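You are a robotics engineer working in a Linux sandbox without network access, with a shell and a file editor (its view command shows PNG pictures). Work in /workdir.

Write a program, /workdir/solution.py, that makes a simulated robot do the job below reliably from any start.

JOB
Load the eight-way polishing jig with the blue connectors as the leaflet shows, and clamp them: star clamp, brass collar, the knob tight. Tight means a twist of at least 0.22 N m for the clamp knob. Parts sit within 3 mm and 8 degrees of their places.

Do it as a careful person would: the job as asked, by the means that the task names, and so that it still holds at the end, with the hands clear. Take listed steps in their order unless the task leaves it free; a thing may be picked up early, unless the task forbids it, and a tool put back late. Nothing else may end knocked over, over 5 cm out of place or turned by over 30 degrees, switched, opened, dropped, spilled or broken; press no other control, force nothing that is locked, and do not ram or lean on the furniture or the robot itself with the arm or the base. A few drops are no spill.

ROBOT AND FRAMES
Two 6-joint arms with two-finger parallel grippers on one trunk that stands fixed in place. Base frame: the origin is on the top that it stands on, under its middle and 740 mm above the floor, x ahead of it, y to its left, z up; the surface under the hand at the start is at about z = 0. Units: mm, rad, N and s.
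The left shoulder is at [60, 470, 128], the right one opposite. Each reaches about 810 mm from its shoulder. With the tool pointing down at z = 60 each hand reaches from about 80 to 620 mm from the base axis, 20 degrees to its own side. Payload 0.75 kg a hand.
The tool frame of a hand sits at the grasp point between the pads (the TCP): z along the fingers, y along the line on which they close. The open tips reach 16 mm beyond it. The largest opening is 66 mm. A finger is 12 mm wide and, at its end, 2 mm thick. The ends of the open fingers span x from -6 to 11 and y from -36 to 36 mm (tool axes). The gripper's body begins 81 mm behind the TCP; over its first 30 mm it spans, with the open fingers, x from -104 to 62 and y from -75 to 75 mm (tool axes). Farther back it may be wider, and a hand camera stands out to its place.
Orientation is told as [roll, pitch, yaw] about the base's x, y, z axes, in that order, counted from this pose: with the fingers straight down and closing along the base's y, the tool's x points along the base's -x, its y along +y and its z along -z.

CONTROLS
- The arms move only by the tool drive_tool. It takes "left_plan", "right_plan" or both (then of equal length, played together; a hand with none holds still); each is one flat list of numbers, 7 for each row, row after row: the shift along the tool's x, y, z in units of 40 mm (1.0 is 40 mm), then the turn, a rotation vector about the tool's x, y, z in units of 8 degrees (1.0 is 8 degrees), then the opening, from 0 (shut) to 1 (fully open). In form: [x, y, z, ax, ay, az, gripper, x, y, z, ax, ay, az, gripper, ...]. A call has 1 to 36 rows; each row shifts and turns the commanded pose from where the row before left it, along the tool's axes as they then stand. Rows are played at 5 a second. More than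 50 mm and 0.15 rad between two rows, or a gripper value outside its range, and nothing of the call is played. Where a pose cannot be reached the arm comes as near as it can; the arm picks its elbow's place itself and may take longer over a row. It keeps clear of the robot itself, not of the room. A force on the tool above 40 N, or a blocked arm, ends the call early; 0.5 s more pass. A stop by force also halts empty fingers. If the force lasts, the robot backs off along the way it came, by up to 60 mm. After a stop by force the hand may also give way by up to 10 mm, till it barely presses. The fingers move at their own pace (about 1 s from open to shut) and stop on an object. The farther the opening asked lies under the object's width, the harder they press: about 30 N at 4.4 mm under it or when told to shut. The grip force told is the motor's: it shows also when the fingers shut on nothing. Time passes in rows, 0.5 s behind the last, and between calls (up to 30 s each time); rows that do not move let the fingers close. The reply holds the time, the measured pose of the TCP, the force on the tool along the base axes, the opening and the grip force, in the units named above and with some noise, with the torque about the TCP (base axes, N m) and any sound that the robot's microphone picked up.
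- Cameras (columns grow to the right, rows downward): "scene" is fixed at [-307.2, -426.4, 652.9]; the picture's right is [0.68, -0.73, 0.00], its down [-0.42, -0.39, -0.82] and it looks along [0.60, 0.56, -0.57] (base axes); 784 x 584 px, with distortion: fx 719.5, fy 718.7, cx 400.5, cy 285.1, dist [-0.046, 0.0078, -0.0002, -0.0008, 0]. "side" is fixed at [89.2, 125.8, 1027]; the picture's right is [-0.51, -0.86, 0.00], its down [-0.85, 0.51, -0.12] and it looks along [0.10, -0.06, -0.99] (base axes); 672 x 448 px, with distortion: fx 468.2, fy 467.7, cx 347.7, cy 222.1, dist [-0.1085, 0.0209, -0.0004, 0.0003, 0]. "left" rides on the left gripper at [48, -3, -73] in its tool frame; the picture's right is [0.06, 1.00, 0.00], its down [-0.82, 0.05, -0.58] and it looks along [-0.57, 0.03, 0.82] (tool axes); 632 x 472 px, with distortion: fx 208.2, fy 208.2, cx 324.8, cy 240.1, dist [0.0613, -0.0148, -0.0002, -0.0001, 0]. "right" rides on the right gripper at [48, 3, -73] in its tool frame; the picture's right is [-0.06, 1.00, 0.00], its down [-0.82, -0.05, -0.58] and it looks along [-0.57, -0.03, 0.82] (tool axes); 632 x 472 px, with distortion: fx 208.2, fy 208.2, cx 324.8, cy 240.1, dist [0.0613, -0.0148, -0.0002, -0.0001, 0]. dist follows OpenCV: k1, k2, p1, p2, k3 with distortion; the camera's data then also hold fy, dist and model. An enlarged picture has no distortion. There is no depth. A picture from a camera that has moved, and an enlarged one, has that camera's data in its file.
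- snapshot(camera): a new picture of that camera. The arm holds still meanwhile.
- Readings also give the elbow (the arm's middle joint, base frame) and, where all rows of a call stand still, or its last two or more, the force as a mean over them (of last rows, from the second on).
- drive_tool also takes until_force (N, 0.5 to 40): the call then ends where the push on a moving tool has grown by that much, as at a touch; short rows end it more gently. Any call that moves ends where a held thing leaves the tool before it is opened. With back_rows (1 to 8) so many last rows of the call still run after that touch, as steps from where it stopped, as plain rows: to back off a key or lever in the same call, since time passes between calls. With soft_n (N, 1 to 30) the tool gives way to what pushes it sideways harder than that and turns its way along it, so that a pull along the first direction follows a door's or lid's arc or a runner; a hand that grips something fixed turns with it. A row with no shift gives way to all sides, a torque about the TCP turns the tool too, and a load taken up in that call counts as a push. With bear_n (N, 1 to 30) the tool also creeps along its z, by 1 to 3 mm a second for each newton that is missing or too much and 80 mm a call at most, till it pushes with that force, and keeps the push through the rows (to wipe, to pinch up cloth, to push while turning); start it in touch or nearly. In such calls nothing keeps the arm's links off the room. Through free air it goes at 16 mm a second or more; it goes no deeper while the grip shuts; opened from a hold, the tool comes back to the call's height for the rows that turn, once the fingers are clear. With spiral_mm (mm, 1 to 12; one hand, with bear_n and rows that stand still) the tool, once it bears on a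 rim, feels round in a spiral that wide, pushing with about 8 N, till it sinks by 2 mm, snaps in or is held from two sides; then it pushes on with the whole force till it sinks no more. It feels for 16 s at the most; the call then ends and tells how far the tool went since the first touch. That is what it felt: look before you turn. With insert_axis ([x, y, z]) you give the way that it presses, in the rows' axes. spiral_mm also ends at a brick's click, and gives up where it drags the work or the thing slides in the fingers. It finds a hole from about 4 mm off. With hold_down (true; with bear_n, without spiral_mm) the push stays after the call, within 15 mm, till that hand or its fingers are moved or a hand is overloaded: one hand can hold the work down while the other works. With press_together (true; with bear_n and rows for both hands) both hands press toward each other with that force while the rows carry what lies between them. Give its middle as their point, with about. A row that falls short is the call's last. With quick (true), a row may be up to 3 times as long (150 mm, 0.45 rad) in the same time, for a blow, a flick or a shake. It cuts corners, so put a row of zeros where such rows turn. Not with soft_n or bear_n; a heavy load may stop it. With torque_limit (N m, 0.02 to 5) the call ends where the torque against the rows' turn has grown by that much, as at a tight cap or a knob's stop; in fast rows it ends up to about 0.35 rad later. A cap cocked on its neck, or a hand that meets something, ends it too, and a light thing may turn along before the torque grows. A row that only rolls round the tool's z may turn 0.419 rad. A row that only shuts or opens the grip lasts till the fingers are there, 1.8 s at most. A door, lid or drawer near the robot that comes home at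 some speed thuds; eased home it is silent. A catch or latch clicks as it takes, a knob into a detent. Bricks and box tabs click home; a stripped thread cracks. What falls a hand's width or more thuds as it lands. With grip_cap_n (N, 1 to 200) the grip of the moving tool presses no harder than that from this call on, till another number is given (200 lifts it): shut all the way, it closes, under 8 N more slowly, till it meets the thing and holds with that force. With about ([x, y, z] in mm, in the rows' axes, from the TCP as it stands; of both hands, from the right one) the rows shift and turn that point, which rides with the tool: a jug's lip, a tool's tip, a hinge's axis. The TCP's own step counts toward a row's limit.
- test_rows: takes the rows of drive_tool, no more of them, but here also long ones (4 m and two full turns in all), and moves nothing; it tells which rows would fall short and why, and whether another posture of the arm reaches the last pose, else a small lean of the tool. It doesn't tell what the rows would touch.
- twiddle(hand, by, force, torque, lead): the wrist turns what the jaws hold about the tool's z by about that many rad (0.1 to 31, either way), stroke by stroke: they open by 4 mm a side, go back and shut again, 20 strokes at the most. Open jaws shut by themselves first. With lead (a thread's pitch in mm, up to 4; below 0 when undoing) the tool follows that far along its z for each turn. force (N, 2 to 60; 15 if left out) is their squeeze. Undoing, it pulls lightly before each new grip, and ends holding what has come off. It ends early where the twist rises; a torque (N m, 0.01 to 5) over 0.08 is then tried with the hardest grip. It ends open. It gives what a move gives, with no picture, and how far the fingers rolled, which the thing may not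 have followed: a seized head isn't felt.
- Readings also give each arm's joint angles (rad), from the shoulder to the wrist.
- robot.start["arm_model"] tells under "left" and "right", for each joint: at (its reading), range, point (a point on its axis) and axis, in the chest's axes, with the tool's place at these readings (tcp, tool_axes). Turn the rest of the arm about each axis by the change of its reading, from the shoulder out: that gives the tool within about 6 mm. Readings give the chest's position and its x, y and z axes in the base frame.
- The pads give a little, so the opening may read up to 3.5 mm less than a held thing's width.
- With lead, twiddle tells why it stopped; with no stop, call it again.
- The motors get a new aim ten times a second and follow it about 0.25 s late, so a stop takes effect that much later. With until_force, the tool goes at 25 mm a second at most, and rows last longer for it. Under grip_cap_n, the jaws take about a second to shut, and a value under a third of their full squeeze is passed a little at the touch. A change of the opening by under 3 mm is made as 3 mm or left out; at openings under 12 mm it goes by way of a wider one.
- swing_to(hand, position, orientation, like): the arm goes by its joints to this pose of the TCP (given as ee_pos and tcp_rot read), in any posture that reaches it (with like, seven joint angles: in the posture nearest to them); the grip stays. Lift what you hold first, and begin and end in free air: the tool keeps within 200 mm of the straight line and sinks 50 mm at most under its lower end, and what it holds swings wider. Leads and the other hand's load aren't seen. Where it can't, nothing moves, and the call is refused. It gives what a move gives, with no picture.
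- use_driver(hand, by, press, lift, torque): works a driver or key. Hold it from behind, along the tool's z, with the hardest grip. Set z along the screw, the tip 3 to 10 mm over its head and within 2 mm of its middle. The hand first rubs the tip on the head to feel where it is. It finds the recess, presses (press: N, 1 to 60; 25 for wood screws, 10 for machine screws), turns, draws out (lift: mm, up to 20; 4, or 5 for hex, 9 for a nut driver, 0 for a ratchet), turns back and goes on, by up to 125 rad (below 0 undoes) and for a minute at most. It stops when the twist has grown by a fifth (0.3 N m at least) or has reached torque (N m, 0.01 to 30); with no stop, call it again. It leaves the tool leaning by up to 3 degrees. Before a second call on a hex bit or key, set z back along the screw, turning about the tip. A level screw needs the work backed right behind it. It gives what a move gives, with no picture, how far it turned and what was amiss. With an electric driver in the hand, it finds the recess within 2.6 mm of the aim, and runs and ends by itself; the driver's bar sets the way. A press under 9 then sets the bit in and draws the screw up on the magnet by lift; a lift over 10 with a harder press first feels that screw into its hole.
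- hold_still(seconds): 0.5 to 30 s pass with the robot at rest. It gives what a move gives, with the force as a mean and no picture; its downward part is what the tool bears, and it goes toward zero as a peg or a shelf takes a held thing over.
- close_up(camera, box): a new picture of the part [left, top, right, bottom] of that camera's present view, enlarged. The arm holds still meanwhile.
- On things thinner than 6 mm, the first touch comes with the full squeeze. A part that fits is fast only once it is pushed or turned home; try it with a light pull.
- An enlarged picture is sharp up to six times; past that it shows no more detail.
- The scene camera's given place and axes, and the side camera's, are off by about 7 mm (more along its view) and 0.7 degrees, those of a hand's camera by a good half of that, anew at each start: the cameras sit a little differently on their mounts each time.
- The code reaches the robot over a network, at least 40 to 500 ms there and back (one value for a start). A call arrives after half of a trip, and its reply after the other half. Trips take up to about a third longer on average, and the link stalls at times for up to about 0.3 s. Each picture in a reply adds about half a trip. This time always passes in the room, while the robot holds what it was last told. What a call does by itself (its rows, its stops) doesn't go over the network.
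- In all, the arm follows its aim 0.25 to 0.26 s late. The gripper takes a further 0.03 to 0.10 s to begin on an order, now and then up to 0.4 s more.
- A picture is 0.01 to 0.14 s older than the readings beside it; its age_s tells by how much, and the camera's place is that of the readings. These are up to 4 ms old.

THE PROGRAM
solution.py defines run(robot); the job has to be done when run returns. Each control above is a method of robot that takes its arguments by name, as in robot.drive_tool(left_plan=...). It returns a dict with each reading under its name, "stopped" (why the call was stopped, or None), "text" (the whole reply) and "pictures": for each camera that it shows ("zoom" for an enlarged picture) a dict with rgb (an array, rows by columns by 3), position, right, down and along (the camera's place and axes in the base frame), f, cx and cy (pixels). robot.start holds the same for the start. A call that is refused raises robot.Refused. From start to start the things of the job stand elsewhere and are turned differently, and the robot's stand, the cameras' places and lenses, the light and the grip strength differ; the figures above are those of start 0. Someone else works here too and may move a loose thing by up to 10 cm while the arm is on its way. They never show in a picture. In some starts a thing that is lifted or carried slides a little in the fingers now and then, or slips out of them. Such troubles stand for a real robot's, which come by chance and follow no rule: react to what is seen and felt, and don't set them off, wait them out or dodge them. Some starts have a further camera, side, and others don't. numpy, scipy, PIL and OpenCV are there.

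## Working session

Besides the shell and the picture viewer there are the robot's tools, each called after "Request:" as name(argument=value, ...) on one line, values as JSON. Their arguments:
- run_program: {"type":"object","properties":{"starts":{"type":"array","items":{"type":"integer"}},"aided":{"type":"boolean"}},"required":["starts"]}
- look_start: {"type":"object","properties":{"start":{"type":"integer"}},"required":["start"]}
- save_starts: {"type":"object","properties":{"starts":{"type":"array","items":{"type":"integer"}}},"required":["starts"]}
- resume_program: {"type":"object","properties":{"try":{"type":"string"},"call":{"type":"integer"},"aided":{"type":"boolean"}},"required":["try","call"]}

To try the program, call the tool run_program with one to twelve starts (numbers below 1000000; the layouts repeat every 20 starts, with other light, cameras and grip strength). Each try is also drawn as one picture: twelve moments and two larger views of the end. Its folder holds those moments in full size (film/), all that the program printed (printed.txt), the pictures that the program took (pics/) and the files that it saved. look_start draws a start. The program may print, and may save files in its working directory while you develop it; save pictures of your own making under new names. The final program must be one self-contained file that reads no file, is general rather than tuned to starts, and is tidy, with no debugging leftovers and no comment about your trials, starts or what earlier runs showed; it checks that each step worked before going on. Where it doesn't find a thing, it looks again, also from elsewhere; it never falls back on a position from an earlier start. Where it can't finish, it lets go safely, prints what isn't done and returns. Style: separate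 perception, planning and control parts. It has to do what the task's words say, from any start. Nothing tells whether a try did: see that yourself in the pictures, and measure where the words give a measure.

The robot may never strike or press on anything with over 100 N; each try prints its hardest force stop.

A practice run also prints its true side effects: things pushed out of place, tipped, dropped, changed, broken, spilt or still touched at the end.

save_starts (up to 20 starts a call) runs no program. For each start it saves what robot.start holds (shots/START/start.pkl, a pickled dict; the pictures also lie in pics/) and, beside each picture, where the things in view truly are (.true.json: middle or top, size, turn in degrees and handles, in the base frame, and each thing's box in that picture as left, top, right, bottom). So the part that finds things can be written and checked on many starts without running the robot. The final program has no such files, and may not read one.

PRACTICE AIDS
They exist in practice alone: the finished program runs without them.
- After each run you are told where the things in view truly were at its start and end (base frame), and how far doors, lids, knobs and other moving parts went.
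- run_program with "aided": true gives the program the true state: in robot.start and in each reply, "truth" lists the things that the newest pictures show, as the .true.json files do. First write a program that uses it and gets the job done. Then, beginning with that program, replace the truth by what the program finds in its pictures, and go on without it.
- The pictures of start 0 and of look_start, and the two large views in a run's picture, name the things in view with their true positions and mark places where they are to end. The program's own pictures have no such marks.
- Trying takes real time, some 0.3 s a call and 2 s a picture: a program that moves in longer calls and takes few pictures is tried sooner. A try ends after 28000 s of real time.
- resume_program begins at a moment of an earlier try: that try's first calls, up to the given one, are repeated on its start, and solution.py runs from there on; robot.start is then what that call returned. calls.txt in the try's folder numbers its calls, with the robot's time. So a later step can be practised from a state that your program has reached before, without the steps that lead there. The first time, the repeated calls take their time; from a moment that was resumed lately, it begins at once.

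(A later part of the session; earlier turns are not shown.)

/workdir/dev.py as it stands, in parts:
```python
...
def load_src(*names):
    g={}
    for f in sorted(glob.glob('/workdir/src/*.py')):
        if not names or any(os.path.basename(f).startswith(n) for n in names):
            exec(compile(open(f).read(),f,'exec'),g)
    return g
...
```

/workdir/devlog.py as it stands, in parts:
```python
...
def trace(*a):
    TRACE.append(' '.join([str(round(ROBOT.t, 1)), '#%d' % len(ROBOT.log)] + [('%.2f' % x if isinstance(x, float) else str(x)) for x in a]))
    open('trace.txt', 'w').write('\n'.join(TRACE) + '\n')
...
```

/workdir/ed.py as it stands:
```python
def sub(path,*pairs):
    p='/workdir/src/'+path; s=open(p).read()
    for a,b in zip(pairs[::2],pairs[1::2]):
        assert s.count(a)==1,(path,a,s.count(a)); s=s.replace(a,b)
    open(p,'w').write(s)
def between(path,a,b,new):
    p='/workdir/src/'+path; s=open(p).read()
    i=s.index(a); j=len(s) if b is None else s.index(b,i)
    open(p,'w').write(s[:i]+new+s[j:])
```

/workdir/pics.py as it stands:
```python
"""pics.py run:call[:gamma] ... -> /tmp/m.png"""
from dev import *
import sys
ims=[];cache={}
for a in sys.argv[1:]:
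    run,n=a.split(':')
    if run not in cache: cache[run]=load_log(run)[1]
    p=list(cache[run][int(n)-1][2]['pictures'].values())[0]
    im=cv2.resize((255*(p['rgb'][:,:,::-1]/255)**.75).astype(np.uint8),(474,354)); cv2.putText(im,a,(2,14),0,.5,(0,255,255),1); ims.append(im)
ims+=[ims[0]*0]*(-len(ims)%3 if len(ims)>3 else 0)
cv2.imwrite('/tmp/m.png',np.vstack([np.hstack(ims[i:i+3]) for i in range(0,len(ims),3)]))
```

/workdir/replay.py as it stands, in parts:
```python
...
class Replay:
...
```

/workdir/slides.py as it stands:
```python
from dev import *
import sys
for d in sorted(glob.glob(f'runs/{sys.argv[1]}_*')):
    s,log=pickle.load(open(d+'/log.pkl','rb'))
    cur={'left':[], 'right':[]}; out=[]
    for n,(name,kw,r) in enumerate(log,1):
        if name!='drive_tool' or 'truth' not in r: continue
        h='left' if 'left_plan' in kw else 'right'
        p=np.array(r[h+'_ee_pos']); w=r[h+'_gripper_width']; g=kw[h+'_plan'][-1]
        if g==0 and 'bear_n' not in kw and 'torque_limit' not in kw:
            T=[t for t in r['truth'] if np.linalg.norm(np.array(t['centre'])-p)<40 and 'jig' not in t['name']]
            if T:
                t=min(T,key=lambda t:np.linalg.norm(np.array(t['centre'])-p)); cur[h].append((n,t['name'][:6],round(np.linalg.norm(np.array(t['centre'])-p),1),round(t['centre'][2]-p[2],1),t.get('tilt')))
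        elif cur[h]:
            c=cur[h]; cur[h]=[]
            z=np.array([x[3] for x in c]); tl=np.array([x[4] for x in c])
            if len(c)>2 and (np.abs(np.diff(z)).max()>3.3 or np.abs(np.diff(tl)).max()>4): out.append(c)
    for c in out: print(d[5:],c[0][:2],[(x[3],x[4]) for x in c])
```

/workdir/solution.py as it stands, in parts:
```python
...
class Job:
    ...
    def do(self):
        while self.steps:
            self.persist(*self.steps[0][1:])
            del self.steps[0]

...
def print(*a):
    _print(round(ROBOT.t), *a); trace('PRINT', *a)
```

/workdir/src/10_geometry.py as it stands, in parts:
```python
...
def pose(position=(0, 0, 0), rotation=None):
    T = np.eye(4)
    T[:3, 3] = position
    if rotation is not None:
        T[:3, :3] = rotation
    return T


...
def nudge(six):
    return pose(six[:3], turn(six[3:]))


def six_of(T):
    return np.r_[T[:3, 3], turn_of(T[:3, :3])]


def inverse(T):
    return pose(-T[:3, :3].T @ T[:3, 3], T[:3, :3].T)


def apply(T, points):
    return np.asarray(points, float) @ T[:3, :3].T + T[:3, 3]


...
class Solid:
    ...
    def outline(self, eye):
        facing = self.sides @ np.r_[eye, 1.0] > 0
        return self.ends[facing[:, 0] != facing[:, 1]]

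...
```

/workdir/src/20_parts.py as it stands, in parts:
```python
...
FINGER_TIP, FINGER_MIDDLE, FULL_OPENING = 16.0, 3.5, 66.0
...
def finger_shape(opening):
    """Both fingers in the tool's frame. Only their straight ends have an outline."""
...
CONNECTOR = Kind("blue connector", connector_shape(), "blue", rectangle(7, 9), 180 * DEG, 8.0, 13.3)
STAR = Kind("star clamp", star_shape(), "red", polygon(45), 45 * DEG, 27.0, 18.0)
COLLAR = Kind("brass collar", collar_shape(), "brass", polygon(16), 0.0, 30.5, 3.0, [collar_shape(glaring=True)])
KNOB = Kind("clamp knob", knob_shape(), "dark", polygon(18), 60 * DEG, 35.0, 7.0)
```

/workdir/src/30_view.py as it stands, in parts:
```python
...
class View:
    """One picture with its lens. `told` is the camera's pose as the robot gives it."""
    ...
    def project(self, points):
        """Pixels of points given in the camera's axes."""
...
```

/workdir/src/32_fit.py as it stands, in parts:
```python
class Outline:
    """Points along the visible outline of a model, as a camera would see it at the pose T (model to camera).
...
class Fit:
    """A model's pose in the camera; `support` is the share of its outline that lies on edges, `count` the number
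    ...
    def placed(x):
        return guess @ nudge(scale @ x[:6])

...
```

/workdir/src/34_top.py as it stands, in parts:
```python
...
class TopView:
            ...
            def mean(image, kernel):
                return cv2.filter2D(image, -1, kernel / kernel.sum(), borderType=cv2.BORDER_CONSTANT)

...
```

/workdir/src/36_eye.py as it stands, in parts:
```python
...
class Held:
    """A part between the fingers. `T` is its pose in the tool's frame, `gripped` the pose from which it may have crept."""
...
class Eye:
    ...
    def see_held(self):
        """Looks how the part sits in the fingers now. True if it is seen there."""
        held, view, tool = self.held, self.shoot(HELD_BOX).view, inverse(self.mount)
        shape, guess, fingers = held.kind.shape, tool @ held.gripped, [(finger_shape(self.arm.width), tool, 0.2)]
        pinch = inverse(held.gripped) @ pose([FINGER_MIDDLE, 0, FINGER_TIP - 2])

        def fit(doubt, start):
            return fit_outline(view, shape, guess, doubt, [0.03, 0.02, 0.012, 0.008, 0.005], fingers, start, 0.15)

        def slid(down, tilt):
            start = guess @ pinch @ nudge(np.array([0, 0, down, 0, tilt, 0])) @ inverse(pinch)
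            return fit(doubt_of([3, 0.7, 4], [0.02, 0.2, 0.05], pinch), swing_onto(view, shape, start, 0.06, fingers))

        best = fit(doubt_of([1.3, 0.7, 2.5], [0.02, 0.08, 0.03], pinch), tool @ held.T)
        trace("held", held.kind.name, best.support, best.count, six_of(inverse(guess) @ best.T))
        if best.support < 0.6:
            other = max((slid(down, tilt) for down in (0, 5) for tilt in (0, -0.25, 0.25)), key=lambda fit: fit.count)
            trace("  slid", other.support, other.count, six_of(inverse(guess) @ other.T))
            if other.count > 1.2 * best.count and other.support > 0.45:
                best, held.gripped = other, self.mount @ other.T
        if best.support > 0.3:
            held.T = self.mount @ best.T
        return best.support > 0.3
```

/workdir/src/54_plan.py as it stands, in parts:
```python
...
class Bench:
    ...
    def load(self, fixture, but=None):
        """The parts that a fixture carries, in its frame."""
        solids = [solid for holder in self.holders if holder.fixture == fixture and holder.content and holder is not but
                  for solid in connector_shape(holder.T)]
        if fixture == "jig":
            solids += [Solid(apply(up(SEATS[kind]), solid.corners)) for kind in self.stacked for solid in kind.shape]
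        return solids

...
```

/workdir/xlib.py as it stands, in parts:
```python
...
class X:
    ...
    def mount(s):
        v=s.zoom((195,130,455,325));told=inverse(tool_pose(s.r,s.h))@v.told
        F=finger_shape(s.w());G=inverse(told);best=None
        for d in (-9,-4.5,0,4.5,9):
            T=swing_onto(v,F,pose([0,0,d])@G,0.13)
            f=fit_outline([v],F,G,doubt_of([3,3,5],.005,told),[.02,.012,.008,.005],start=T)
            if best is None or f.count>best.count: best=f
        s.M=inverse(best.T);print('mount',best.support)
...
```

```bash
cd /workdir && grep -v " sight " runs/028_start80/trace.txt | awk '{n=substr($2,2)+0} n>=335 && n<=385' | cut -c1-150; grep -v " sight " runs/028_start95/trace.txt | awk '{n=substr($2,2)+0} n>=113 && n<=140' | cut -c1-150
```

```text
509.5 #335 loose brass collar False 0.72 63 [388.63 -94.61   0.04   0.     0.    -0.04]
509.5 #335 align [-0.74 -1.45  0.49] [-0.03  0.11  2.4 ]
511.9 #337 loose brass collar False 0.73 64 [388.33 -94.49  -0.09   0.    -0.    -0.05]
511.9 #337 align [-0.78  0.88 -1.15] [0.36 0.14 0.61]
514.5 #339 loose brass collar False 0.79 65 [388.5  -94.64  -0.41   0.     0.    -0.03]
514.5 #339 around brass collar [0.22 0.58 0.6 ]
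518.6 #342 held brass collar 0.75 113 [-0.01  0.2   1.18 -0.04  0.    0.  ]
526.3 #344 held brass collar 0.51 70 [-0.34  0.4   0.99  0.04 -0.01 -0.  ]
526.3 #344   slid 0.70 98 [-0.48 -1.29 -0.74  0.25 -0.01 -0.  ]
526.3 #345 align [0.09 0.71 5.52] [  0.46 -16.71  -0.03]
529.4 #347 align [-1.43 -1.32 -3.61] [ 0.37  0.25 -0.17]
531.4 #349 align [-1.29  0.35 -1.11] [-0.16 -0.06 -0.1 ]
533.6 #351 align [ 4.   -1.47  1.75] [-0.02  0.01  0.34]
535.9 #353 align [2.18 0.29 1.21] [ 0.17  0.02 -0.01]
538.1 #355 align [ 0.32 -1.06 -1.09] [-0.1   0.07 -0.06]
540.3 #357 align [ 0.47  0.21 -0.5 ] [-0.    0.14 -0.13]
540.3 #358 held brass collar 0.57 78 [0.12 1.05 1.1  0.06 0.   0.  ]
540.3 #358   slid 0.59 85 [ 0.52  2.05  1.12 -0.24 -0.    0.  ]
544.8 #360 foot [-0.69 -1.76  2.32] [ 1.11  0.13 -0.04] [1.4 3.5 7.4]
550.3 #365 sits brass collar 0.97 163 [-0.71  0.03  0.24] [-0.05  0.04  2.53]
550.3 #365 fetch clamp knob {'right': np.float64(0.19899397885371942), 'left': 10000.0} ['right', 'left']
550.3 #366 grip clamp knob 0.20 176.93 0.00
555.2 #368 loose clamp knob True 0.85 129 [ 313.69 -292.35    1.99   -0.     -0.      0.49]
555.2 #369 grip clamp knob 0.19 177.85 0.00
558.3 #371 loose clamp knob False 0.86 59 [ 313.7  -292.09    2.06    0.     -0.      0.48]
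558.3 #371 align [-2.69 -1.42 -2.19] [0.24 0.33 0.69]
560.5 #373 loose clamp knob False 0.88 61 [ 313.32 -292.38    2.11    0.      0.      0.49]
560.5 #373 align [ 0.27 -0.04 -0.29] [ 0.07 -0.12 -0.35]
563.3 #375 loose clamp knob False 0.82 63 [ 313.38 -292.19    1.48    0.      0.      0.48]
563.3 #375 around clamp knob [-0.82 -2.06 -0.86]
567.3 #378 held clamp knob 0.64 124 [ 0.19 -0.01  0.19 -0.01  0.   -0.01]
577.0 #381 held clamp knob 0.60 116 [ 0.21  0.02  0.23 -0.01  0.   -0.  ]
577.0 #381   slid 0.60 117 [ 0.22  0.02  0.23 -0.01  0.   -0.  ]
577.0 #382 align [-0.46  1.1   4.5 ] [ 0.17  0.38 -0.46]
579.2 #384 align [-1.78 -0.64  2.11] [0.25 0.28 0.  ]
183.9 #113 around blue connector [-0.64  1.01 -1.17]
188.3 #116 held blue connector 0.55 53 [-2.02 -0.05 -0.27  0.02  0.03  0.  ]
188.3 #116   slid 0.69 66 [-3.45  0.16 -2.07  0.02  0.13 -0.01]
188.3 #116 put 4.60
195.1 #118 held blue connector 0.85 88 [ 0.95  0.    1.41  0.   -0.05 -0.  ]
195.1 #119 align [1.42 0.12 3.36] [-0.06 -3.05 -0.34]
197.7 #121 align [0.77 2.07 0.89] [ 0.14 -0.15  0.09]
200.1 #123 align [ 0.15  0.8  -2.29] [-0.14  0.48  0.05]
202.8 #125 align [-1.06 -0.5   3.03] [ 0.11 -0.37 -0.22]
205.2 #127 align [ 1.12 -0.68 -1.88] [-0.03  0.18  0.32]
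207.6 #129 align [ 1.   -0.95 -1.31] [-0.21  0.11 -0.04]
209.9 #131 align [ 0.47 -0.02  0.74] [ 0.13 -0.04 -0.05]
209.9 #132 held blue connector 0.81 84 [ 1.22  0.01  1.81  0.   -0.05  0.  ]
213.4 #134 foot [-0.01  0.23  2.18] [ 0.01  0.1  -0.21] [2.6 5.3 7. ]
218.9 #139 stands 0.82 47 [0.13 0.07 0.17] [ 0.2  -0.   -0.07] blue
218.9 #139 plan right 24.00 rack 1 [ 239.11 -162.  ] 7
```

```bash
cd /workdir && python3 pics.py 028_start80:342 028_start80:344 028_start80:358 028_start98:362 028_start98:415 028_start98:421 && cat replay.py src/32_fit.py src/30_view.py
```

```text
"""Replays a logged run through the current src (same calls assumed) up to a call number; returns the Job."""
import sys,numpy as np
from dev import *
np.set_printoptions(linewidth=200,suppress=True,precision=2)
class Stop(BaseException): pass
class Replay:
    class Refused(Exception): pass
    def __init__(s,run,stop):
        s.start,s.log=load_log(run); s.n=0; s.stop=stop; s.t=0
    def __getattr__(s,name):
        def call(**kw):
            if s.n>=min(s.stop,len(s.log)): raise Stop()
            n,k,r=s.log[s.n]; s.n+=1
            if n!=name: print('DIVERGES at',s.n,n,name); raise Stop()
            return r
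        return call
def replay(run,stop,verbose=False,source=None):
    g={}
    if source: exec(compile(open(source).read().split('\nimport pickle, traceback')[0],source,'exec'),g)
    else: g=load_src()
    R=Replay(run,stop)
    g['trace']=(lambda *a:print('#%d'%R.n,*a)) if verbose else (lambda *a:None)
    job=g['Job'](R)
    try: job.do()
    except Stop: pass
    g.pop("run"); return g,job,R


class Outline:
    """Points along the visible outline of a model, as a camera would see it at the pose T (model to camera).

    `screens` lists other (solids, pose, margin) that may hide it."""

    def __init__(self, view, solids, T, screens=(), spacing=4.0):
        eye = inverse(T)[:3, 3]
        ends = [solid.outline(eye) if solid.tone else np.zeros((0, 2, 3)) for solid in solids]
        owner = np.repeat(np.arange(len(solids)), [len(e) for e in ends])
        ends = np.concatenate(ends)
        depth = np.maximum(apply(T, ends.mean(1))[:, 2], 20)
        along = ends[:, 1] - ends[:, 0]
        sight = ends.mean(1) - eye
        seen_length = np.linalg.norm(np.cross(along, sight), axis=1) / np.linalg.norm(sight, axis=1)
        counts = np.minimum(seen_length * view.focal[0] / depth / spacing + 0.7, 150).astype(int)
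        edge = np.repeat(np.arange(len(ends)), counts)
        share = (np.arange(len(edge)) - np.repeat(np.cumsum(counts) - counts, counts) + 0.5) / counts[edge]
        points = ends[edge, 0] + along[edge] * share[:, None]
        in_camera = apply(T, points)
        keep = (in_camera[:, 2] > 15) & view.inside(view.project(in_camera), 5)
        points, edge = points[keep], edge[keep]
        owner = owner[edge]
        outward = np.cross(along[edge], points - eye)
        outward *= np.sign(((points - np.array([solid.middle for solid in solids])[owner]) * outward).sum(1))[:, None]
        outward /= np.linalg.norm(outward, axis=1, keepdims=True) + 1e-12
        beside = eye + 3 * (points - eye + outward * (2 * depth[edge] / view.focal[0])[:, None])
        bodies = np.array([str(solid.body) for solid in solids])[owner]
        keep = np.ones(len(points), bool)
        for k, solid in enumerate(solids):
            keep &= ~(solid.hides(eye, points, -0.05) & (owner != k))
            if solid.body:
                keep &= ~(solid.hides(eye, beside) & (owner != k) & (bodies == solid.body))
        for others, other_pose, margin in screens:
            into = inverse(other_pose) @ T
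            for solid in others:
                keep &= ~solid.hides(apply(into, eye), apply(into, points), margin)
        self.view, self.points, self.owner = view, points[keep], owner[keep]
        self.tones = np.array([str(solid.tone) for solid in solids])[self.owner]
        self.weights = np.array([solid.weight for solid in solids])[self.owner]
        self.pixels = view.project(apply(T, self.points))
        tangent = view.project(apply(T, self.points + 0.01 * along[edge[keep]])) - self.pixels
        normal = np.c_[-tangent[:, 1], tangent[:, 0]] / (np.linalg.norm(tangent, axis=1, keepdims=True) + 1e-12)
        away = view.project(apply(T, self.points + 0.1 * outward[keep])) - self.pixels
        self.normals = normal * np.sign((away * normal).sum(1))[:, None]

    def find_edges(self, T, reach):
        """The nearest clear edge across each point, within reach (pixels): its pixels and its strength (0 to 1)."""
        pixels = self.view.project(apply(T, self.points))
        found, strength = pixels.copy(), np.zeros(len(pixels))
        steps = np.arange(-np.ceil(reach) - 1.5, np.ceil(reach) + 1.6, 0.5)
        offsets = steps[2:-2]
        for tone in set(self.tones):
            chosen = self.tones == tone
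            normals = self.normals[chosen]
            lines = pixels[chosen, None] + steps[None, :, None] * normals[:, None]
            tangent = normals[:, None, ::-1] * [-1, 1]
            profile = sum(sample(self.view.channel(tone), lines + k * tangent) for k in (-1.3, 0, 1.3)) / 3
            fall = (profile[:, :-4] - profile[:, 4:]) / 2
            inner = fall[:, 1:-1]
            peaks = np.where((inner >= fall[:, :-2]) & (inner >= fall[:, 2:]) & (inner > 0), inner, 0)
            best = np.argmax(np.sqrt(peaks) * np.exp(-0.7 * (offsets[1:-1] / reach) ** 2), 1)
            row = np.arange(len(best))
            a, b, c = fall[row, best], fall[row, best + 1], fall[row, best + 2]
            shift = np.clip(0.5 * (a - c) / np.minimum(a - 2 * b + c, -1e-6), -1, 1)
            found[chosen] += (offsets[best + 1] + 0.5 * shift)[:, None] * normals
            strength[chosen] = np.clip((peaks[row, best] - 2.0) / 5.0, 0, 1)
        return found, strength

    def best_shift(self, reach):
        """The shift of the whole outline in the picture (pixels) at which it meets most edges."""
        step = max(1.0, reach / 22)
        grid = np.arange(-reach, reach + 0.1, step)
        shifts = np.stack(np.meshgrid(grid, grid), -1).reshape(-1, 2)
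        score = np.zeros(len(shifts))
        thinned = np.arange(len(self.points)) % (1 + len(self.points) // 300) == 0
        for tone in set(self.tones[thinned]):
            chosen = thinned & (self.tones == tone)
            image = cv2.GaussianBlur(self.view.channel(tone), (0, 0), 1.2 * step)
            slope = np.dstack([cv2.Sobel(image, cv2.CV_32F, 1, 0), cv2.Sobel(image, cv2.CV_32F, 0, 1)]) * step / 8
            fall = -(sample(slope, self.pixels[chosen, None] + shifts[None]) * self.normals[chosen, None]).sum(-1)
            score += np.clip(fall, -1.5, 5).sum(0)
        return shifts[np.argmax(score)]


class Fit:
    """A model's pose in the camera; `support` is the share of its outline that lies on edges, `count` the number
    of such points."""

    def __init__(self, T, support=0.0, count=0, covariance=None):
        self.T, self.support, self.count, self.covariance = T, support, count, covariance


def fit_outline(view, solids, guess, doubt, reaches, screens=(), start=None, swell=0.0):
    """Moves the model from the guess until its outline lies on the edges of the view.

    doubt is the guess's covariance in the model's frame; reaches are the search widths (rad), round by round;
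    swell is by how many pixels the whole outline may show too wide or too narrow."""
    scale = np.linalg.cholesky(doubt)
    x = np.zeros(7)
    if start is not None:
        x[:6] = np.linalg.solve(scale, six_of(inverse(guess) @ start))

    def placed(x):
        return guess @ nudge(scale @ x[:6])

    for reach in reaches:
        outline = Outline(view, solids, placed(x), screens)
        if len(outline.points) < 12:
            return Fit(guess)
        width = max(reach * view.focal[0], 2.0)
        edges, strength = outline.find_edges(placed(x), width)
        noise = max(width / 5, 0.3 + view.focal[0] / 3000)

        def misses(x):
            pixels = view.project(apply(placed(x), outline.points))
            return (((pixels - edges) * outline.normals).sum(1) + swell * x[6]) / noise

        miss = misses(x)
        J = np.column_stack([(misses(x + 1e-3 * unit) - miss) / 1e-3 for unit in np.eye(7)])
        for _ in range(8):
            trust = 0.3 * strength * outline.weights / (1 + miss ** 2 / 2) ** 2
            H = (J.T * trust) @ J + np.eye(7)
            x = x - np.linalg.solve(H, (J.T * trust) @ miss + x)
            miss = misses(x)
    on_edge = (np.abs(miss) < 2) & (strength > 0.2)
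    return Fit(placed(x), on_edge.mean(), int(on_edge.sum()), scale @ np.linalg.inv(H)[:6, :6] @ scale.T)


def swing_onto(view, solids, guess, reach, screens=()):
    """The guess, swung about the camera by up to reach (rad) to where its outline meets most edges."""
    outline = Outline(view, solids, guess, screens)
    if len(outline.points) < 8:
        return guess
    middle = outline.pixels.mean(0)
    before, after = view.rays([middle, middle + outline.best_shift(reach * view.focal[0])])
    return pose(rotation=turn(np.cross(before, after) / norm(before) / norm(after))) @ guess


# ======================================================================================
# Perception: pictures, and fitting the outline of a model to them
# ======================================================================================

class View:
    """One picture with its lens. `told` is the camera's pose as the robot gives it."""

    def __init__(self, picture):
        self.rgb = np.asarray(picture["rgb"], np.float32)
        self.height, self.width = self.rgb.shape[:2]
        self.focal = np.array([picture["f"], picture.get("fy") or picture["f"]], float)
        self.centre = np.array([picture["cx"], picture["cy"]], float)
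        dist = picture.get("dist")
        self.dist = np.zeros(5) if dist is None else np.asarray(dist, float)
        axes = np.column_stack([picture["right"], picture["down"], picture["along"]])
        self.told = pose(picture["position"], Rotation.from_matrix(axes).as_matrix())
        self.channels = {}

    def project(self, points):
        """Pixels of points given in the camera's axes."""
        depth = np.maximum(points[:, 2], 1e-3)
        x, y = np.clip(points[:, 0] / depth, -9, 9), np.clip(points[:, 1] / depth, -9, 9)
        k1, k2, p1, p2, k3 = self.dist
        r2 = np.minimum(x * x + y * y, 4.0)
        gain = 1 + r2 * (k1 + r2 * (k2 + r2 * k3))
        u = x * gain + 2 * p1 * x * y + p2 * (r2 + 2 * x * x)
        v = y * gain + p1 * (r2 + 2 * y * y) + 2 * p2 * x * y
        return np.c_[u, v] * self.focal + self.centre

    def rays(self, pixels):
        """Directions, in the camera's axes and of depth 1, through these pixels."""
        pixels = np.asarray(pixels, float).reshape(-1, 2)
        rays = np.c_[(pixels - self.centre) / self.focal, np.ones(len(pixels))]
        for _ in range(8):
            rays[:, :2] += (pixels - self.project(rays)) / self.focal
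        return rays

    def inside(self, pixels, border=2.0):
        return ((pixels[:, 0] > border) & (pixels[:, 0] < self.width - 1 - border)
                & (pixels[:, 1] > border) & (pixels[:, 1] < self.height - 1 - border))

    def channel(self, tone):
        """A picture in which things of this tone are bright."""
        if tone not in self.channels:
            r, g, b = cv2.split(cv2.GaussianBlur(self.rgb, (0, 0), 0.6))
            grey = (r + g + b) / 3
            self.channels[tone] = {
                "light": lambda: grey,
                "dark": lambda: -grey,
                "blue": lambda: 2.5 * (b - r),
                "red": lambda: 160 * (r - g) / (grey + 50),
                "brass": lambda: 200 * (np.minimum(r, g) - b) / (grey + 50),
            }[tone]()
        return self.channels[tone]


def sample(image, pixels):
    pixels = np.asarray(pixels, np.float32)
    rows = pixels.reshape(len(pixels), -1, 2)
    values = cv2.remap(image, rows[..., 0], rows[..., 1], cv2.INTER_LINEAR, borderMode=cv2.BORDER_REPLICATE)
    return values.reshape(pixels.shape[:-1] + image.shape[2:])
```

View /tmp/m.png

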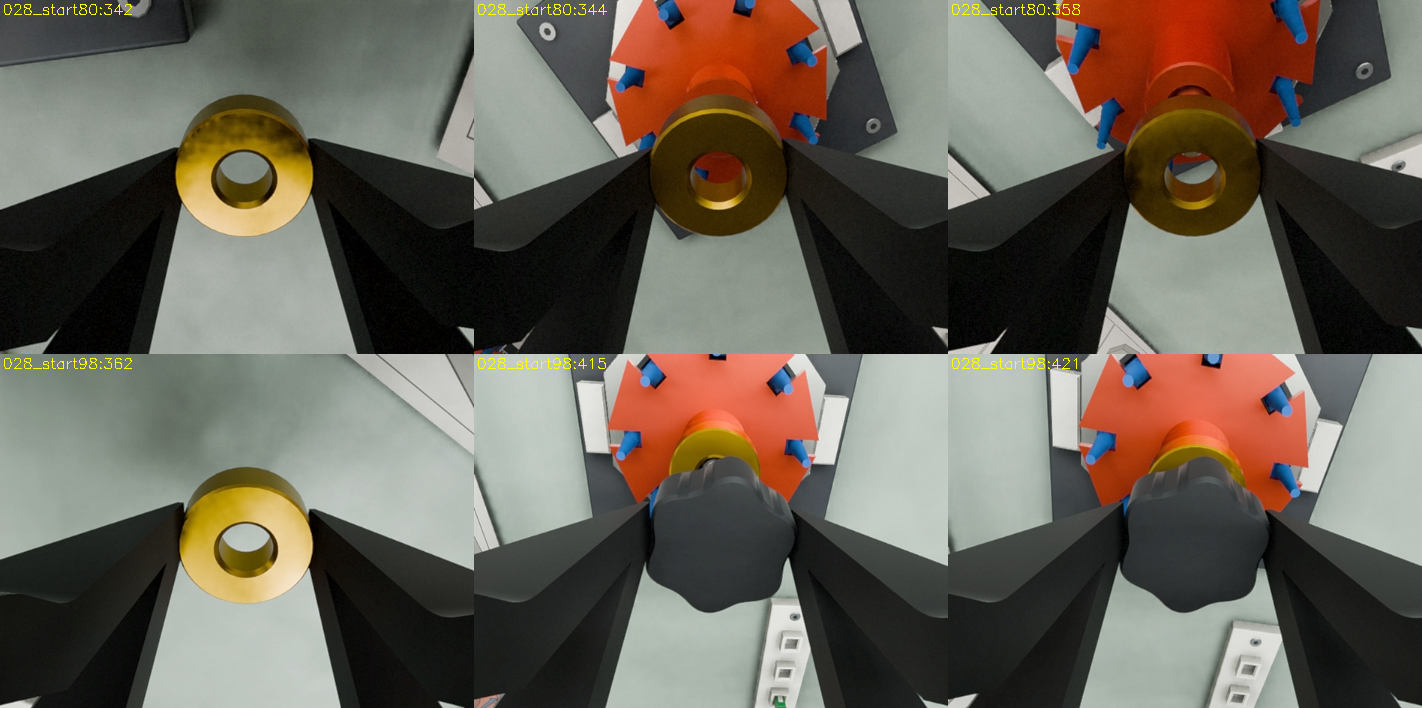

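```bash
cd /workdir
mkdir -p held && cat > grab.py <<'E'
from replay import *
import sys
run=sys.argv[1]
g={}; src=f'/workdir/runs/{run}/solution.py'
exec(compile(open(src).read().split('\nimport pickle, traceback')[0],src,'exec'),g)
R=Replay(run,10000); g['trace']=lambda *a:None; g['print']=lambda *a:None
Eye=g['Eye']; o=Eye.see_held; out=[]
def see(s):
    d=dict(run=run,kind=s.held.kind.name,before=s.held.T.copy(),gripped=s.held.gripped.copy(),mount=s.mount.copy(),width=s.arm.width,tool=s.arm.tool)
    r=o(s); p=R.log[R.n-1][2]
    d.update(n=R.n,after=s.held.T.copy(),pic=dict(p['pictures']['zoom']),truth=p.get('truth')); out.append(d)
    return r
Eye.see_held=see
try: g['Job'](R).do()
except Stop: pass
pickle.dump(out,open(f'/workdir/held/{run}.pkl','wb')); print(run,len(out),R.n,len(R.log))
E
export OMP_NUM_THREADS=1 OPENBLAS_NUM_THREADS=1; time (ls runs | grep -E '^02[478]_' | xargs -P2 -n1 python3 grab.py)
```

```text
024_start41 25 481 484
024_start74 28 534 537
027_start63 37 508 511
027_start68 35 480 483
027_start69 35 441 444
027_start71 35 497 500
027_start72 35 475 478
027_start77 35 491 494
028_start80 33 464 467
028_start82 37 465 468
028_start84 35 510 513
028_start85 36 532 535
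028_start86 35 487 490
028_start87 37 533 536
028_start90 35 483 486
028_start93 35 453 456
028_start95 35 524 527
028_start96 40 541 544
028_start98 35 495 498
028_start99 35 470 473
real	6m29.382s
user	12m33.992s
sys	0m8.880s
```

```bash
cd /workdir && cat > heldlib.py <<'E'
from dev import *
np.set_printoptions(linewidth=200,suppress=True,precision=2)
g=load_src(); g['trace']=lambda *a:None; g.pop('run'); globals().update({k:v for k,v in g.items() if not k.startswith('__')})
def cases(kind):
    out=[d for f in sorted(glob.glob('/workdir/held/*.pkl')) for d in pickle.load(open(f,'rb')) if kind in d['kind']]
    for d in out: d['pic']['rgb']=cv2.imread(d['pic']['file'])[:,:,::-1].copy()
    return out
E
python3 - <<'E'
from heldlib import *
C=cases('knob'); print(len(C), C[0]['pic']['rgb'].shape, C[0]['pic']['f'])
ims=[]
for d in C[::6][:12]:
    v=View(d['pic']); T=inverse(d['mount'])@d['after']
    c=v.project(apply(T,[[0,0,12]]))[0].astype(int)
    o=Outline(v,KNOB.shape,T,[(finger_shape(d['width']),inverse(d['mount']),.2)])
    im=(255*np.clip(v.rgb[:,:,::-1]/140,0,1)**.7).astype(np.uint8)
    im=cv2.resize(im,None,fx=1.5,fy=1.5,interpolation=cv2.INTER_CUBIC)
    for a in o.pixels: cv2.circle(im,tuple(np.round(((a+.5)*1.5-.5)*8).astype(int)),7,(0,255,255),-1,cv2.LINE_AA,3)
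    c=(c*1.5).astype(int); im=im[c[1]-180:c[1]+180,c[0]-180:c[0]+180].copy(); cv2.putText(im,d['run'][-2:]+':%d'%d['n'],(2,14),0,.5,(0,255,255),1); ims.append(im)
cv2.imwrite('/tmp/m.png',np.vstack([np.hstack(ims[i:i+4]) for i in range(0,12,4)]))
E
```

```text
80 (472, 632, 3) 512.3
```

View /tmp/m.png

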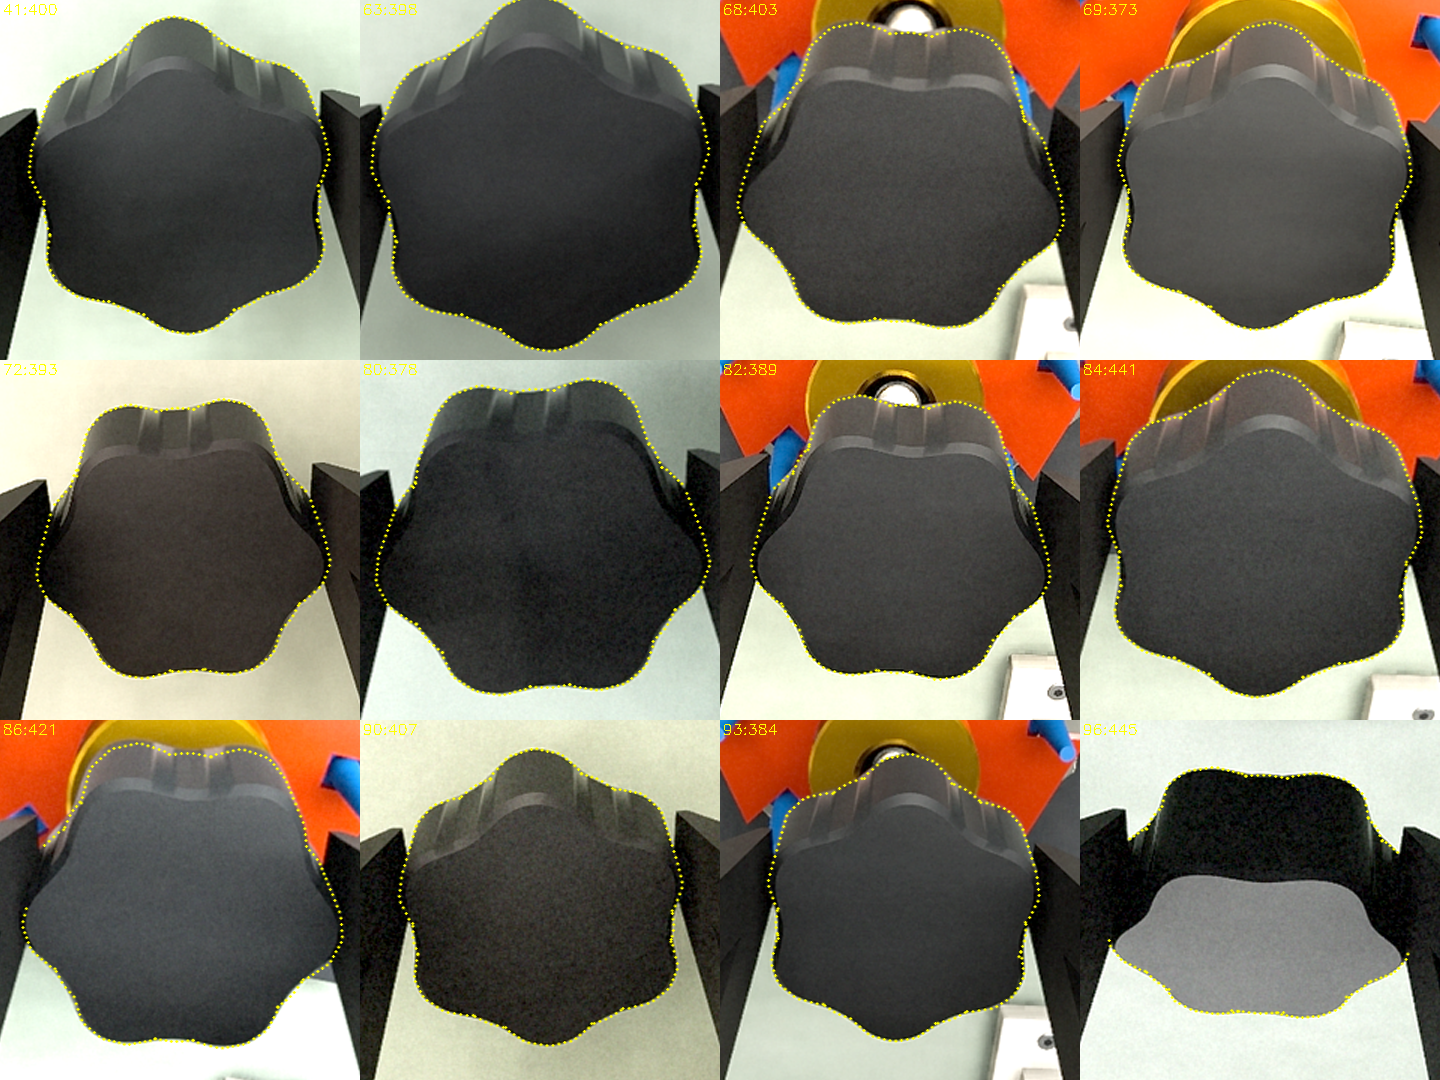

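```bash
cd /workdir && cat > slidtest.py <<'E'
from heldlib import *
import sys
from multiprocessing import Pool
K={'knob':KNOB,'collar':COLLAR,'star':STAR,'connector':CONNECTOR}[sys.argv[1]]
C=cases(sys.argv[1]); step=int(sys.argv[2]) if len(sys.argv)>2 else 1
class A: pass
def run(d,prior):
    e=Eye.__new__(Eye); e.arm=A(); e.arm.width=d['width']; e.mount=d['mount']; e.held=Held(K,prior)
    s=A(); s.view=View(d['pic']); e.shoot=lambda box:s
    ok=e.see_held(); return ok,e.held.T
def true_tilt(d,T):
    return np.degrees(np.arccos(np.clip((d['tool']@T)[2,2],-1,1)))
first={}
for d in C:
    key=(d['run'],)
    if np.allclose(d['before'],d['gripped']) and not any(np.allclose(d['before'],x['after']) for x in C if x['run']==d['run']): first[d['run']]=d['after']
    d['ref']=first.get(d['run'],d['after'])
def one(i):
    d=C[i]; ref=d['ref']; out=[]
    P=pose([FINGER_MIDDLE,0,FINGER_TIP-3])
    for t in (0,-.245,.245):
        ok,T=run(d,P@nudge(np.array([0,0,0,0,t,0]))@inverse(P)@ref)
        e=np.r_[T[:3,3]-ref[:3,3],np.degrees(np.arctan2(T[0,2],-T[2,2])-np.arctan2(ref[0,2],-ref[2,2]))]
        out.append(np.r_[ok,e[0],e[2],e[3]])
    return np.array(out)
I=list(range(0,len(C),step))
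with Pool(2) as p: R=np.array(p.map(one,I))
for k,t in enumerate((0,-14,14)):
    r=R[:,k]; print(t,'ok',r[:,0].mean().round(2),'x sd',r[:,1].std().round(2),'z sd',r[:,2].std().round(2),'tilt err pct',np.percentile(np.abs(r[:,3]),[50,75,90,100]).round(1),'bad',[C[I[j]]['run'][-2:]+':%d'%C[I[j]]['n']+'(%.0f)'%r[j,3] for j in np.where(np.abs(r[:,3])>5)[0]][:14],(np.abs(r[:,3])>5).sum(),'of',len(I))
E
export OMP_NUM_THREADS=1 OPENBLAS_NUM_THREADS=1; time python3 slidtest.py knob 2; time python3 slidtest.py collar 2; time python3 slidtest.py star 3; time python3 slidtest.py connector 10
```

```text
0 ok 1.0 x sd 0.22 z sd 0.34 tilt err pct [0.1 0.3 0.6 1.1] bad [] 0 of 40
-14 ok 1.0 x sd 0.37 z sd 0.33 tilt err pct [1.  1.8 4.4 6.1] bad ['80:391(6)', '85:463(6)', '86:414(5)'] 3 of 40
14 ok 1.0 x sd 0.37 z sd 0.36 tilt err pct [0.9 1.8 2.  6.3] bad ['72:371(-6)'] 1 of 40
0 ok 1.0 x sd 0.17 z sd 0.32 tilt err pct [0.4 0.9 2.  2.7] bad [] 0 of 40
-14 ok 1.0 x sd 0.39 z sd 0.32 tilt err pct [ 2.8  5.5 12.1 13.6] bad ['41:375(12)', '74:400(8)', '63:336(14)', '63:375(6)', '68:369(10)', '71:371(5)', '72:342(12)', '77:344(13)', '77:382(5)', '80:358(12)', '82:332(6)', '86:394(8)'] 12 of 40
14 ok 1.0 x sd 0.16 z sd 0.3 tilt err pct [1.1 1.7 2.7 7.9] bad ['63:336(-8)'] 1 of 40
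0 ok 1.0 x sd 0.5 z sd 0.22 tilt err pct [0.  0.1 0.2 4.6] bad [] 0 of 23
-14 ok 1.0 x sd 0.5 z sd 0.22 tilt err pct [0.  0.1 0.2 4.6] bad [] 0 of 23
14 ok 1.0 x sd 0.5 z sd 0.22 tilt err pct [0.  0.1 0.2 4.6] bad [] 0 of 23
0 ok 1.0 x sd 0.31 z sd 0.75 tilt err pct [0.3 0.7 1.3 2.3] bad [] 0 of 47
-14 ok 1.0 x sd 1.68 z sd 1.3 tilt err pct [ 2.1  9.7 11.5 15.7] bad ['74:120(10)', '63:120(16)', '63:251(11)', '69:52(9)', '71:216(10)', '72:196(5)', '77:120(10)', '84:253(13)', '85:215(13)', '86:134(11)', '87:90(7)', '90:164(12)', '93:91(12)', '93:214(11)'] 18 of 47
14 ok 1.0 x sd 1.21 z sd 1.31 tilt err pct [ 5.2  8.9 12.2 16.4] bad ['41:52(-12)', '41:232(-12)', '63:120(-9)', '63:251(-16)', '68:183(-6)', '69:52(-6)', '71:122(-5)', '71:216(-5)', '77:248(-13)', '82:52(-9)', '82:140(-8)', '84:140(-9)', '84:253(-10)', '85:68(-5)'] 27 of 47
real	0m14.586s
user	0m24.830s
sys	0m2.261s

real	0m4.148s
user	0m5.748s
sys	0m1.025s

real	0m3.152s
user	0m4.510s
sys	0m0.439s

real	0m13.830s
user	0m18.889s
sys	0m2.149s
```

```bash
cd /workdir && cat > showheld.py <<'E'
from heldlib import *
import sys
K={'knob':KNOB,'collar':COLLAR,'star':STAR,'connector':CONNECTOR}[sys.argv[1]]
C=cases(sys.argv[1])
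sel=[d for a in sys.argv[2:] for d in C if d['run'][-2:]+':%d'%d['n']==a]
ims=[]
for d in sel:
    v=View(d['pic']); T=inverse(d['mount'])@d['after']
    c=v.project(apply(T,[[0,0,K.height*.6]]))[0].astype(int)
    o=Outline(v,K.shape,T,[(finger_shape(d['width']),inverse(d['mount']),.2)])
    im=(255*np.clip(v.rgb[:,:,::-1]/220,0,1)**.7).astype(np.uint8)
    im=cv2.resize(im,None,fx=1.5,fy=1.5,interpolation=cv2.INTER_CUBIC)
    for a in o.pixels: cv2.circle(im,tuple(np.round(((a+.5)*1.5-.5)*8).astype(int)),5,(0,255,255),-1,cv2.LINE_AA,3)
    im=cv2.copyMakeBorder(im,300,300,300,300,cv2.BORDER_CONSTANT)
    w=100 if K is CONNECTOR else 180; h=230 if K is CONNECTOR else 180
    c=(c*1.5).astype(int)+300; im=im[c[1]-h:c[1]+h,c[0]-w:c[0]+w].copy(); cv2.putText(im,d['run'][-2:]+':%d'%d['n'],(2,14),0,.5,(0,255,255),1); ims.append(im)
n=7 if K is CONNECTOR else 4
ims+=[ims[0]*0]*(-len(ims)%n)
cv2.imwrite('/tmp/m.png',np.vstack([np.hstack(ims[i:i+n]) for i in range(0,len(ims),n)]))
E
python3 showheld.py connector 95:116 95:118 95:132 74:120 63:120 63:251 69:52 71:216 84:253 85:215 86:134 90:164 41:52 41:232
```

```text
(no output)
```

View /tmp/m.png

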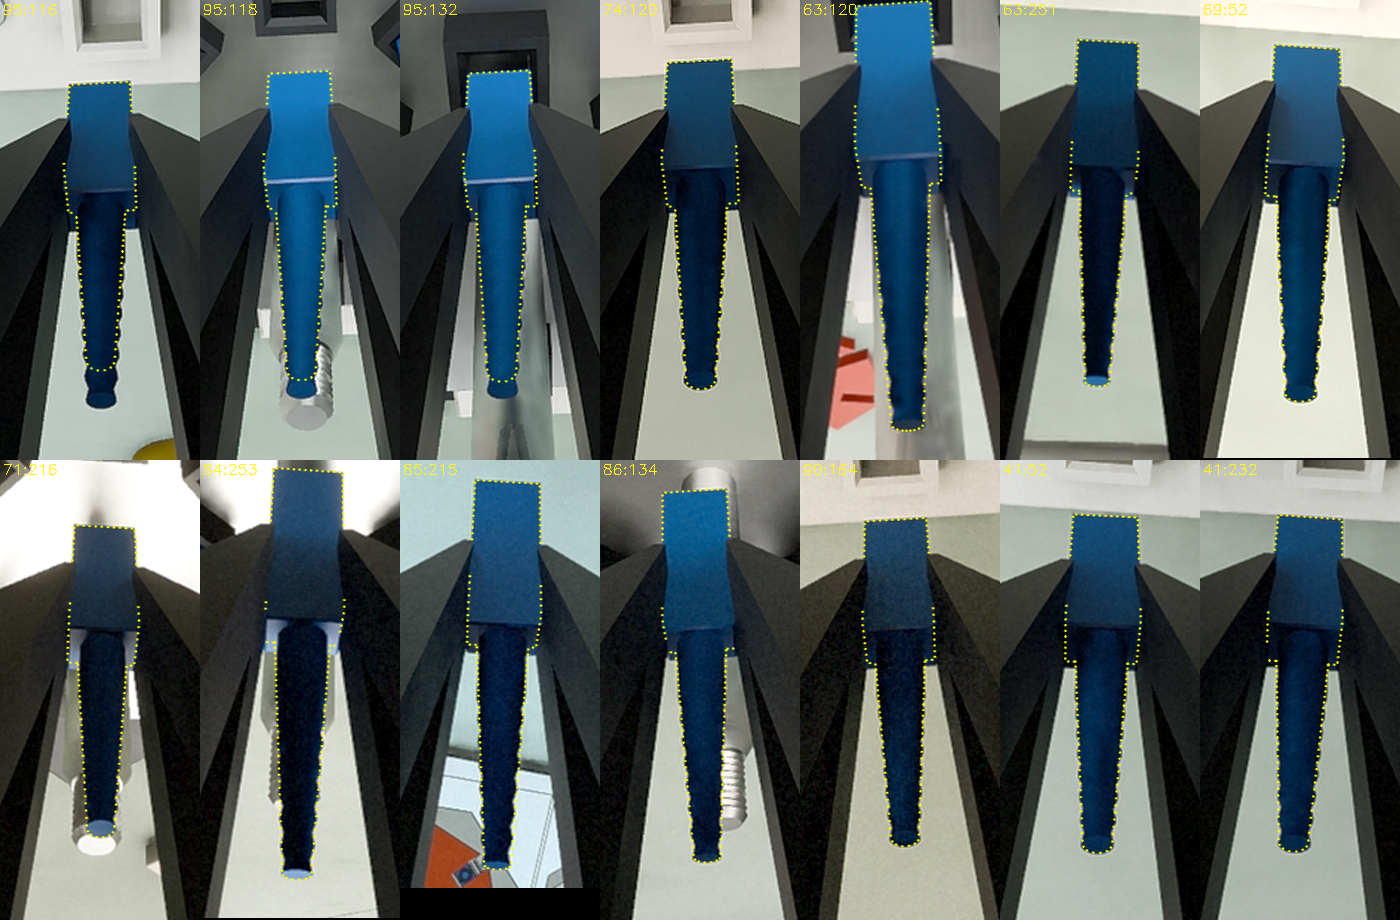

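```bash
cd /workdir && cp -r src /tmp/src_028 && python3 - <<'E'
from ed import *
sub('src/32_fit.py','''    """A model's pose in the camera; `support` is the share of its outline that lies on edges, `count` the number
    of such points."""

    def __init__(self, T, support=0.0, count=0, covariance=None):
        self.T, self.support, self.count, self.covariance = T, support, count, covariance
''','''    """A model's pose in the camera; `support` is the share of its outline that lies on edges, `count` the number
    of such points, `all_round` the same share with an equal say for every direction of the outline."""

    def __init__(self, T, support=0.0, count=0, all_round=0.0, covariance=None):
        self.T, self.support, self.count, self.all_round, self.covariance = T, support, count, all_round, covariance
''','''    return Fit(placed(x), on_edge.mean(), int(on_edge.sum()), scale @ np.linalg.inv(H)[:6, :6] @ scale.T)
''','''    rarity = 1 / (np.clip(outline.normals @ outline.normals.T, 0, 1) ** 2 + 1e-9).sum(1)
    return Fit(placed(x), on_edge.mean(), int(on_edge.sum()), np.average(on_edge, weights=rarity),
               scale @ np.linalg.inv(H)[:6, :6] @ scale.T)
''')
between('src/36_eye.py','''        trace("held", held.kind.name''','''        if best.support > 0.3:''','''        trace("held", held.kind.name, best.support, best.count, six_of(inverse(guess) @ best.T))
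        if best.all_round < P1:
            other = max((slid(down, tilt) for down in (0, 5) for tilt in np.linspace(-0.3, 0.3, 7)), key=lambda fit: fit.all_round)
            trace("  slid", other.all_round, best.all_round, six_of(inverse(guess) @ other.T))
            if other.all_round > best.all_round + P2 and other.support > 0.45:
                best, held.gripped = other, self.mount @ other.T
''')
E
tail -25 src/36_eye.py; sed -i "s/^class A: pass/class A: pass\nimport heldlib; heldlib.g.update(P1=float(os.environ.get('P1',.8)),P2=float(os.environ.get('P2',.1)))/" slidtest.py
export OMP_NUM_THREADS=1 OPENBLAS_NUM_THREADS=1; time python3 slidtest.py connector 5;  python3 slidtest.py collar 1; python3 slidtest.py knob 3
```

```text
            self.mount, self.mount_support = inverse(best.T), best.support

    def see_held(self):
        """Looks how the part sits in the fingers now. True if it is seen there."""
        held, view, tool = self.held, self.shoot(HELD_BOX).view, inverse(self.mount)
        shape, guess, fingers = held.kind.shape, tool @ held.gripped, [(finger_shape(self.arm.width), tool, 0.2)]
        pinch = inverse(held.gripped) @ pose([FINGER_MIDDLE, 0, FINGER_TIP - 2])

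        def fit(doubt, start):
            return fit_outline(view, shape, guess, doubt, [0.03, 0.02, 0.012, 0.008, 0.005], fingers, start, 0.15)

        def slid(down, tilt):
            start = guess @ pinch @ nudge(np.array([0, 0, down, 0, tilt, 0])) @ inverse(pinch)
            return fit(doubt_of([3, 0.7, 4], [0.02, 0.2, 0.05], pinch), swing_onto(view, shape, start, 0.06, fingers))

        best = fit(doubt_of([1.3, 0.7, 2.5], [0.02, 0.08, 0.03], pinch), tool @ held.T)
        trace("held", held.kind.name, best.support, best.count, six_of(inverse(guess) @ best.T))
        if best.support < 0.6:
            other = max((slid(down, tilt) for down in (0, 5) for tilt in (0, -0.25, 0.25)), key=lambda fit: fit.count)
            trace("  slid", other.support, other.count, six_of(inverse(guess) @ other.T))
            if other.count > 1.2 * best.count and other.support > 0.45:
                best, held.gripped = other, self.mount @ other.T
        if best.support > 0.3:
            held.T = self.mount @ best.T
        return best.support > 0.3
0 ok 1.0 x sd 0.29 z sd 0.7 tilt err pct [0.3 0.7 1.1 2.3] bad [] 0 of 94
-14 ok 1.0 x sd 1.7 z sd 1.17 tilt err pct [ 1.5  9.4 11.3 15.7] bad ['41:129(9)', '74:120(10)', '63:120(16)', '63:185(10)', '63:251(11)', '68:141(12)', '69:52(9)', '69:95(6)', '69:210(9)', '71:216(10)', '71:278(7)', '72:119(8)', '72:196(5)', '77:81(11)'] 36 of 94
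14 ok 1.0 x sd 1.39 z sd 1.26 tilt err pct [ 6.5 11.1 13.3 25.7] bad ['41:52(-12)', '41:129(-12)', '41:232(-12)', '63:80(-7)', '63:120(-9)', '63:185(-10)', '63:251(-16)', '68:141(-9)', '68:183(-6)', '68:252(-7)', '69:52(-6)', '69:95(-8)', '71:122(-5)', '71:161(-14)'] 58 of 94
0 ok 1.0 x sd 0.24 z sd 0.38 tilt err pct [ 0.3  0.8  2.  16.3] bad ['80:344(-16)'] 1 of 80
-14 ok 1.0 x sd 0.43 z sd 0.37 tilt err pct [ 2.9  5.5 10.7 19.3] bad ['41:375(12)', '41:377(6)', '74:382(7)', '74:400(8)', '63:336(14)', '63:338(19)', '63:375(6)', '68:369(10)', '68:381(5)', '71:371(5)', '71:379(5)', '72:342(12)', '72:344(6)', '77:342(11)'] 25 of 80
14 ok 1.0 x sd 0.25 z sd 0.38 tilt err pct [ 1.   2.1  3.2 16.8] bad ['63:336(-8)', '63:338(-8)', '80:344(-17)'] 3 of 80
0 ok 1.0 x sd 0.2 z sd 0.27 tilt err pct [0.1 0.3 0.5 1. ] bad [] 0 of 27
-14 ok 1.0 x sd 0.38 z sd 0.29 tilt err pct [1.  2.5 4.2 5. ] bad ['77:408(5)'] 1 of 27
14 ok 1.0 x sd 0.2 z sd 0.3 tilt err pct [0.9 1.8 2.2 2.8] bad [] 0 of 27Traceback (most recent call last):
  File "<stdin>", line 2, in <module>
  File "/workdir/ed.py", line 2, in sub
    p='/workdir/src/'+path; s=open(p).read()
                              ~~~~^^^
FileNotFoundError: [Errno 2] No such file or directory: '/workdir/src/src/32_fit.py'

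real	0m21.015s
user	0m30.779s
sys	0m3.570s
```

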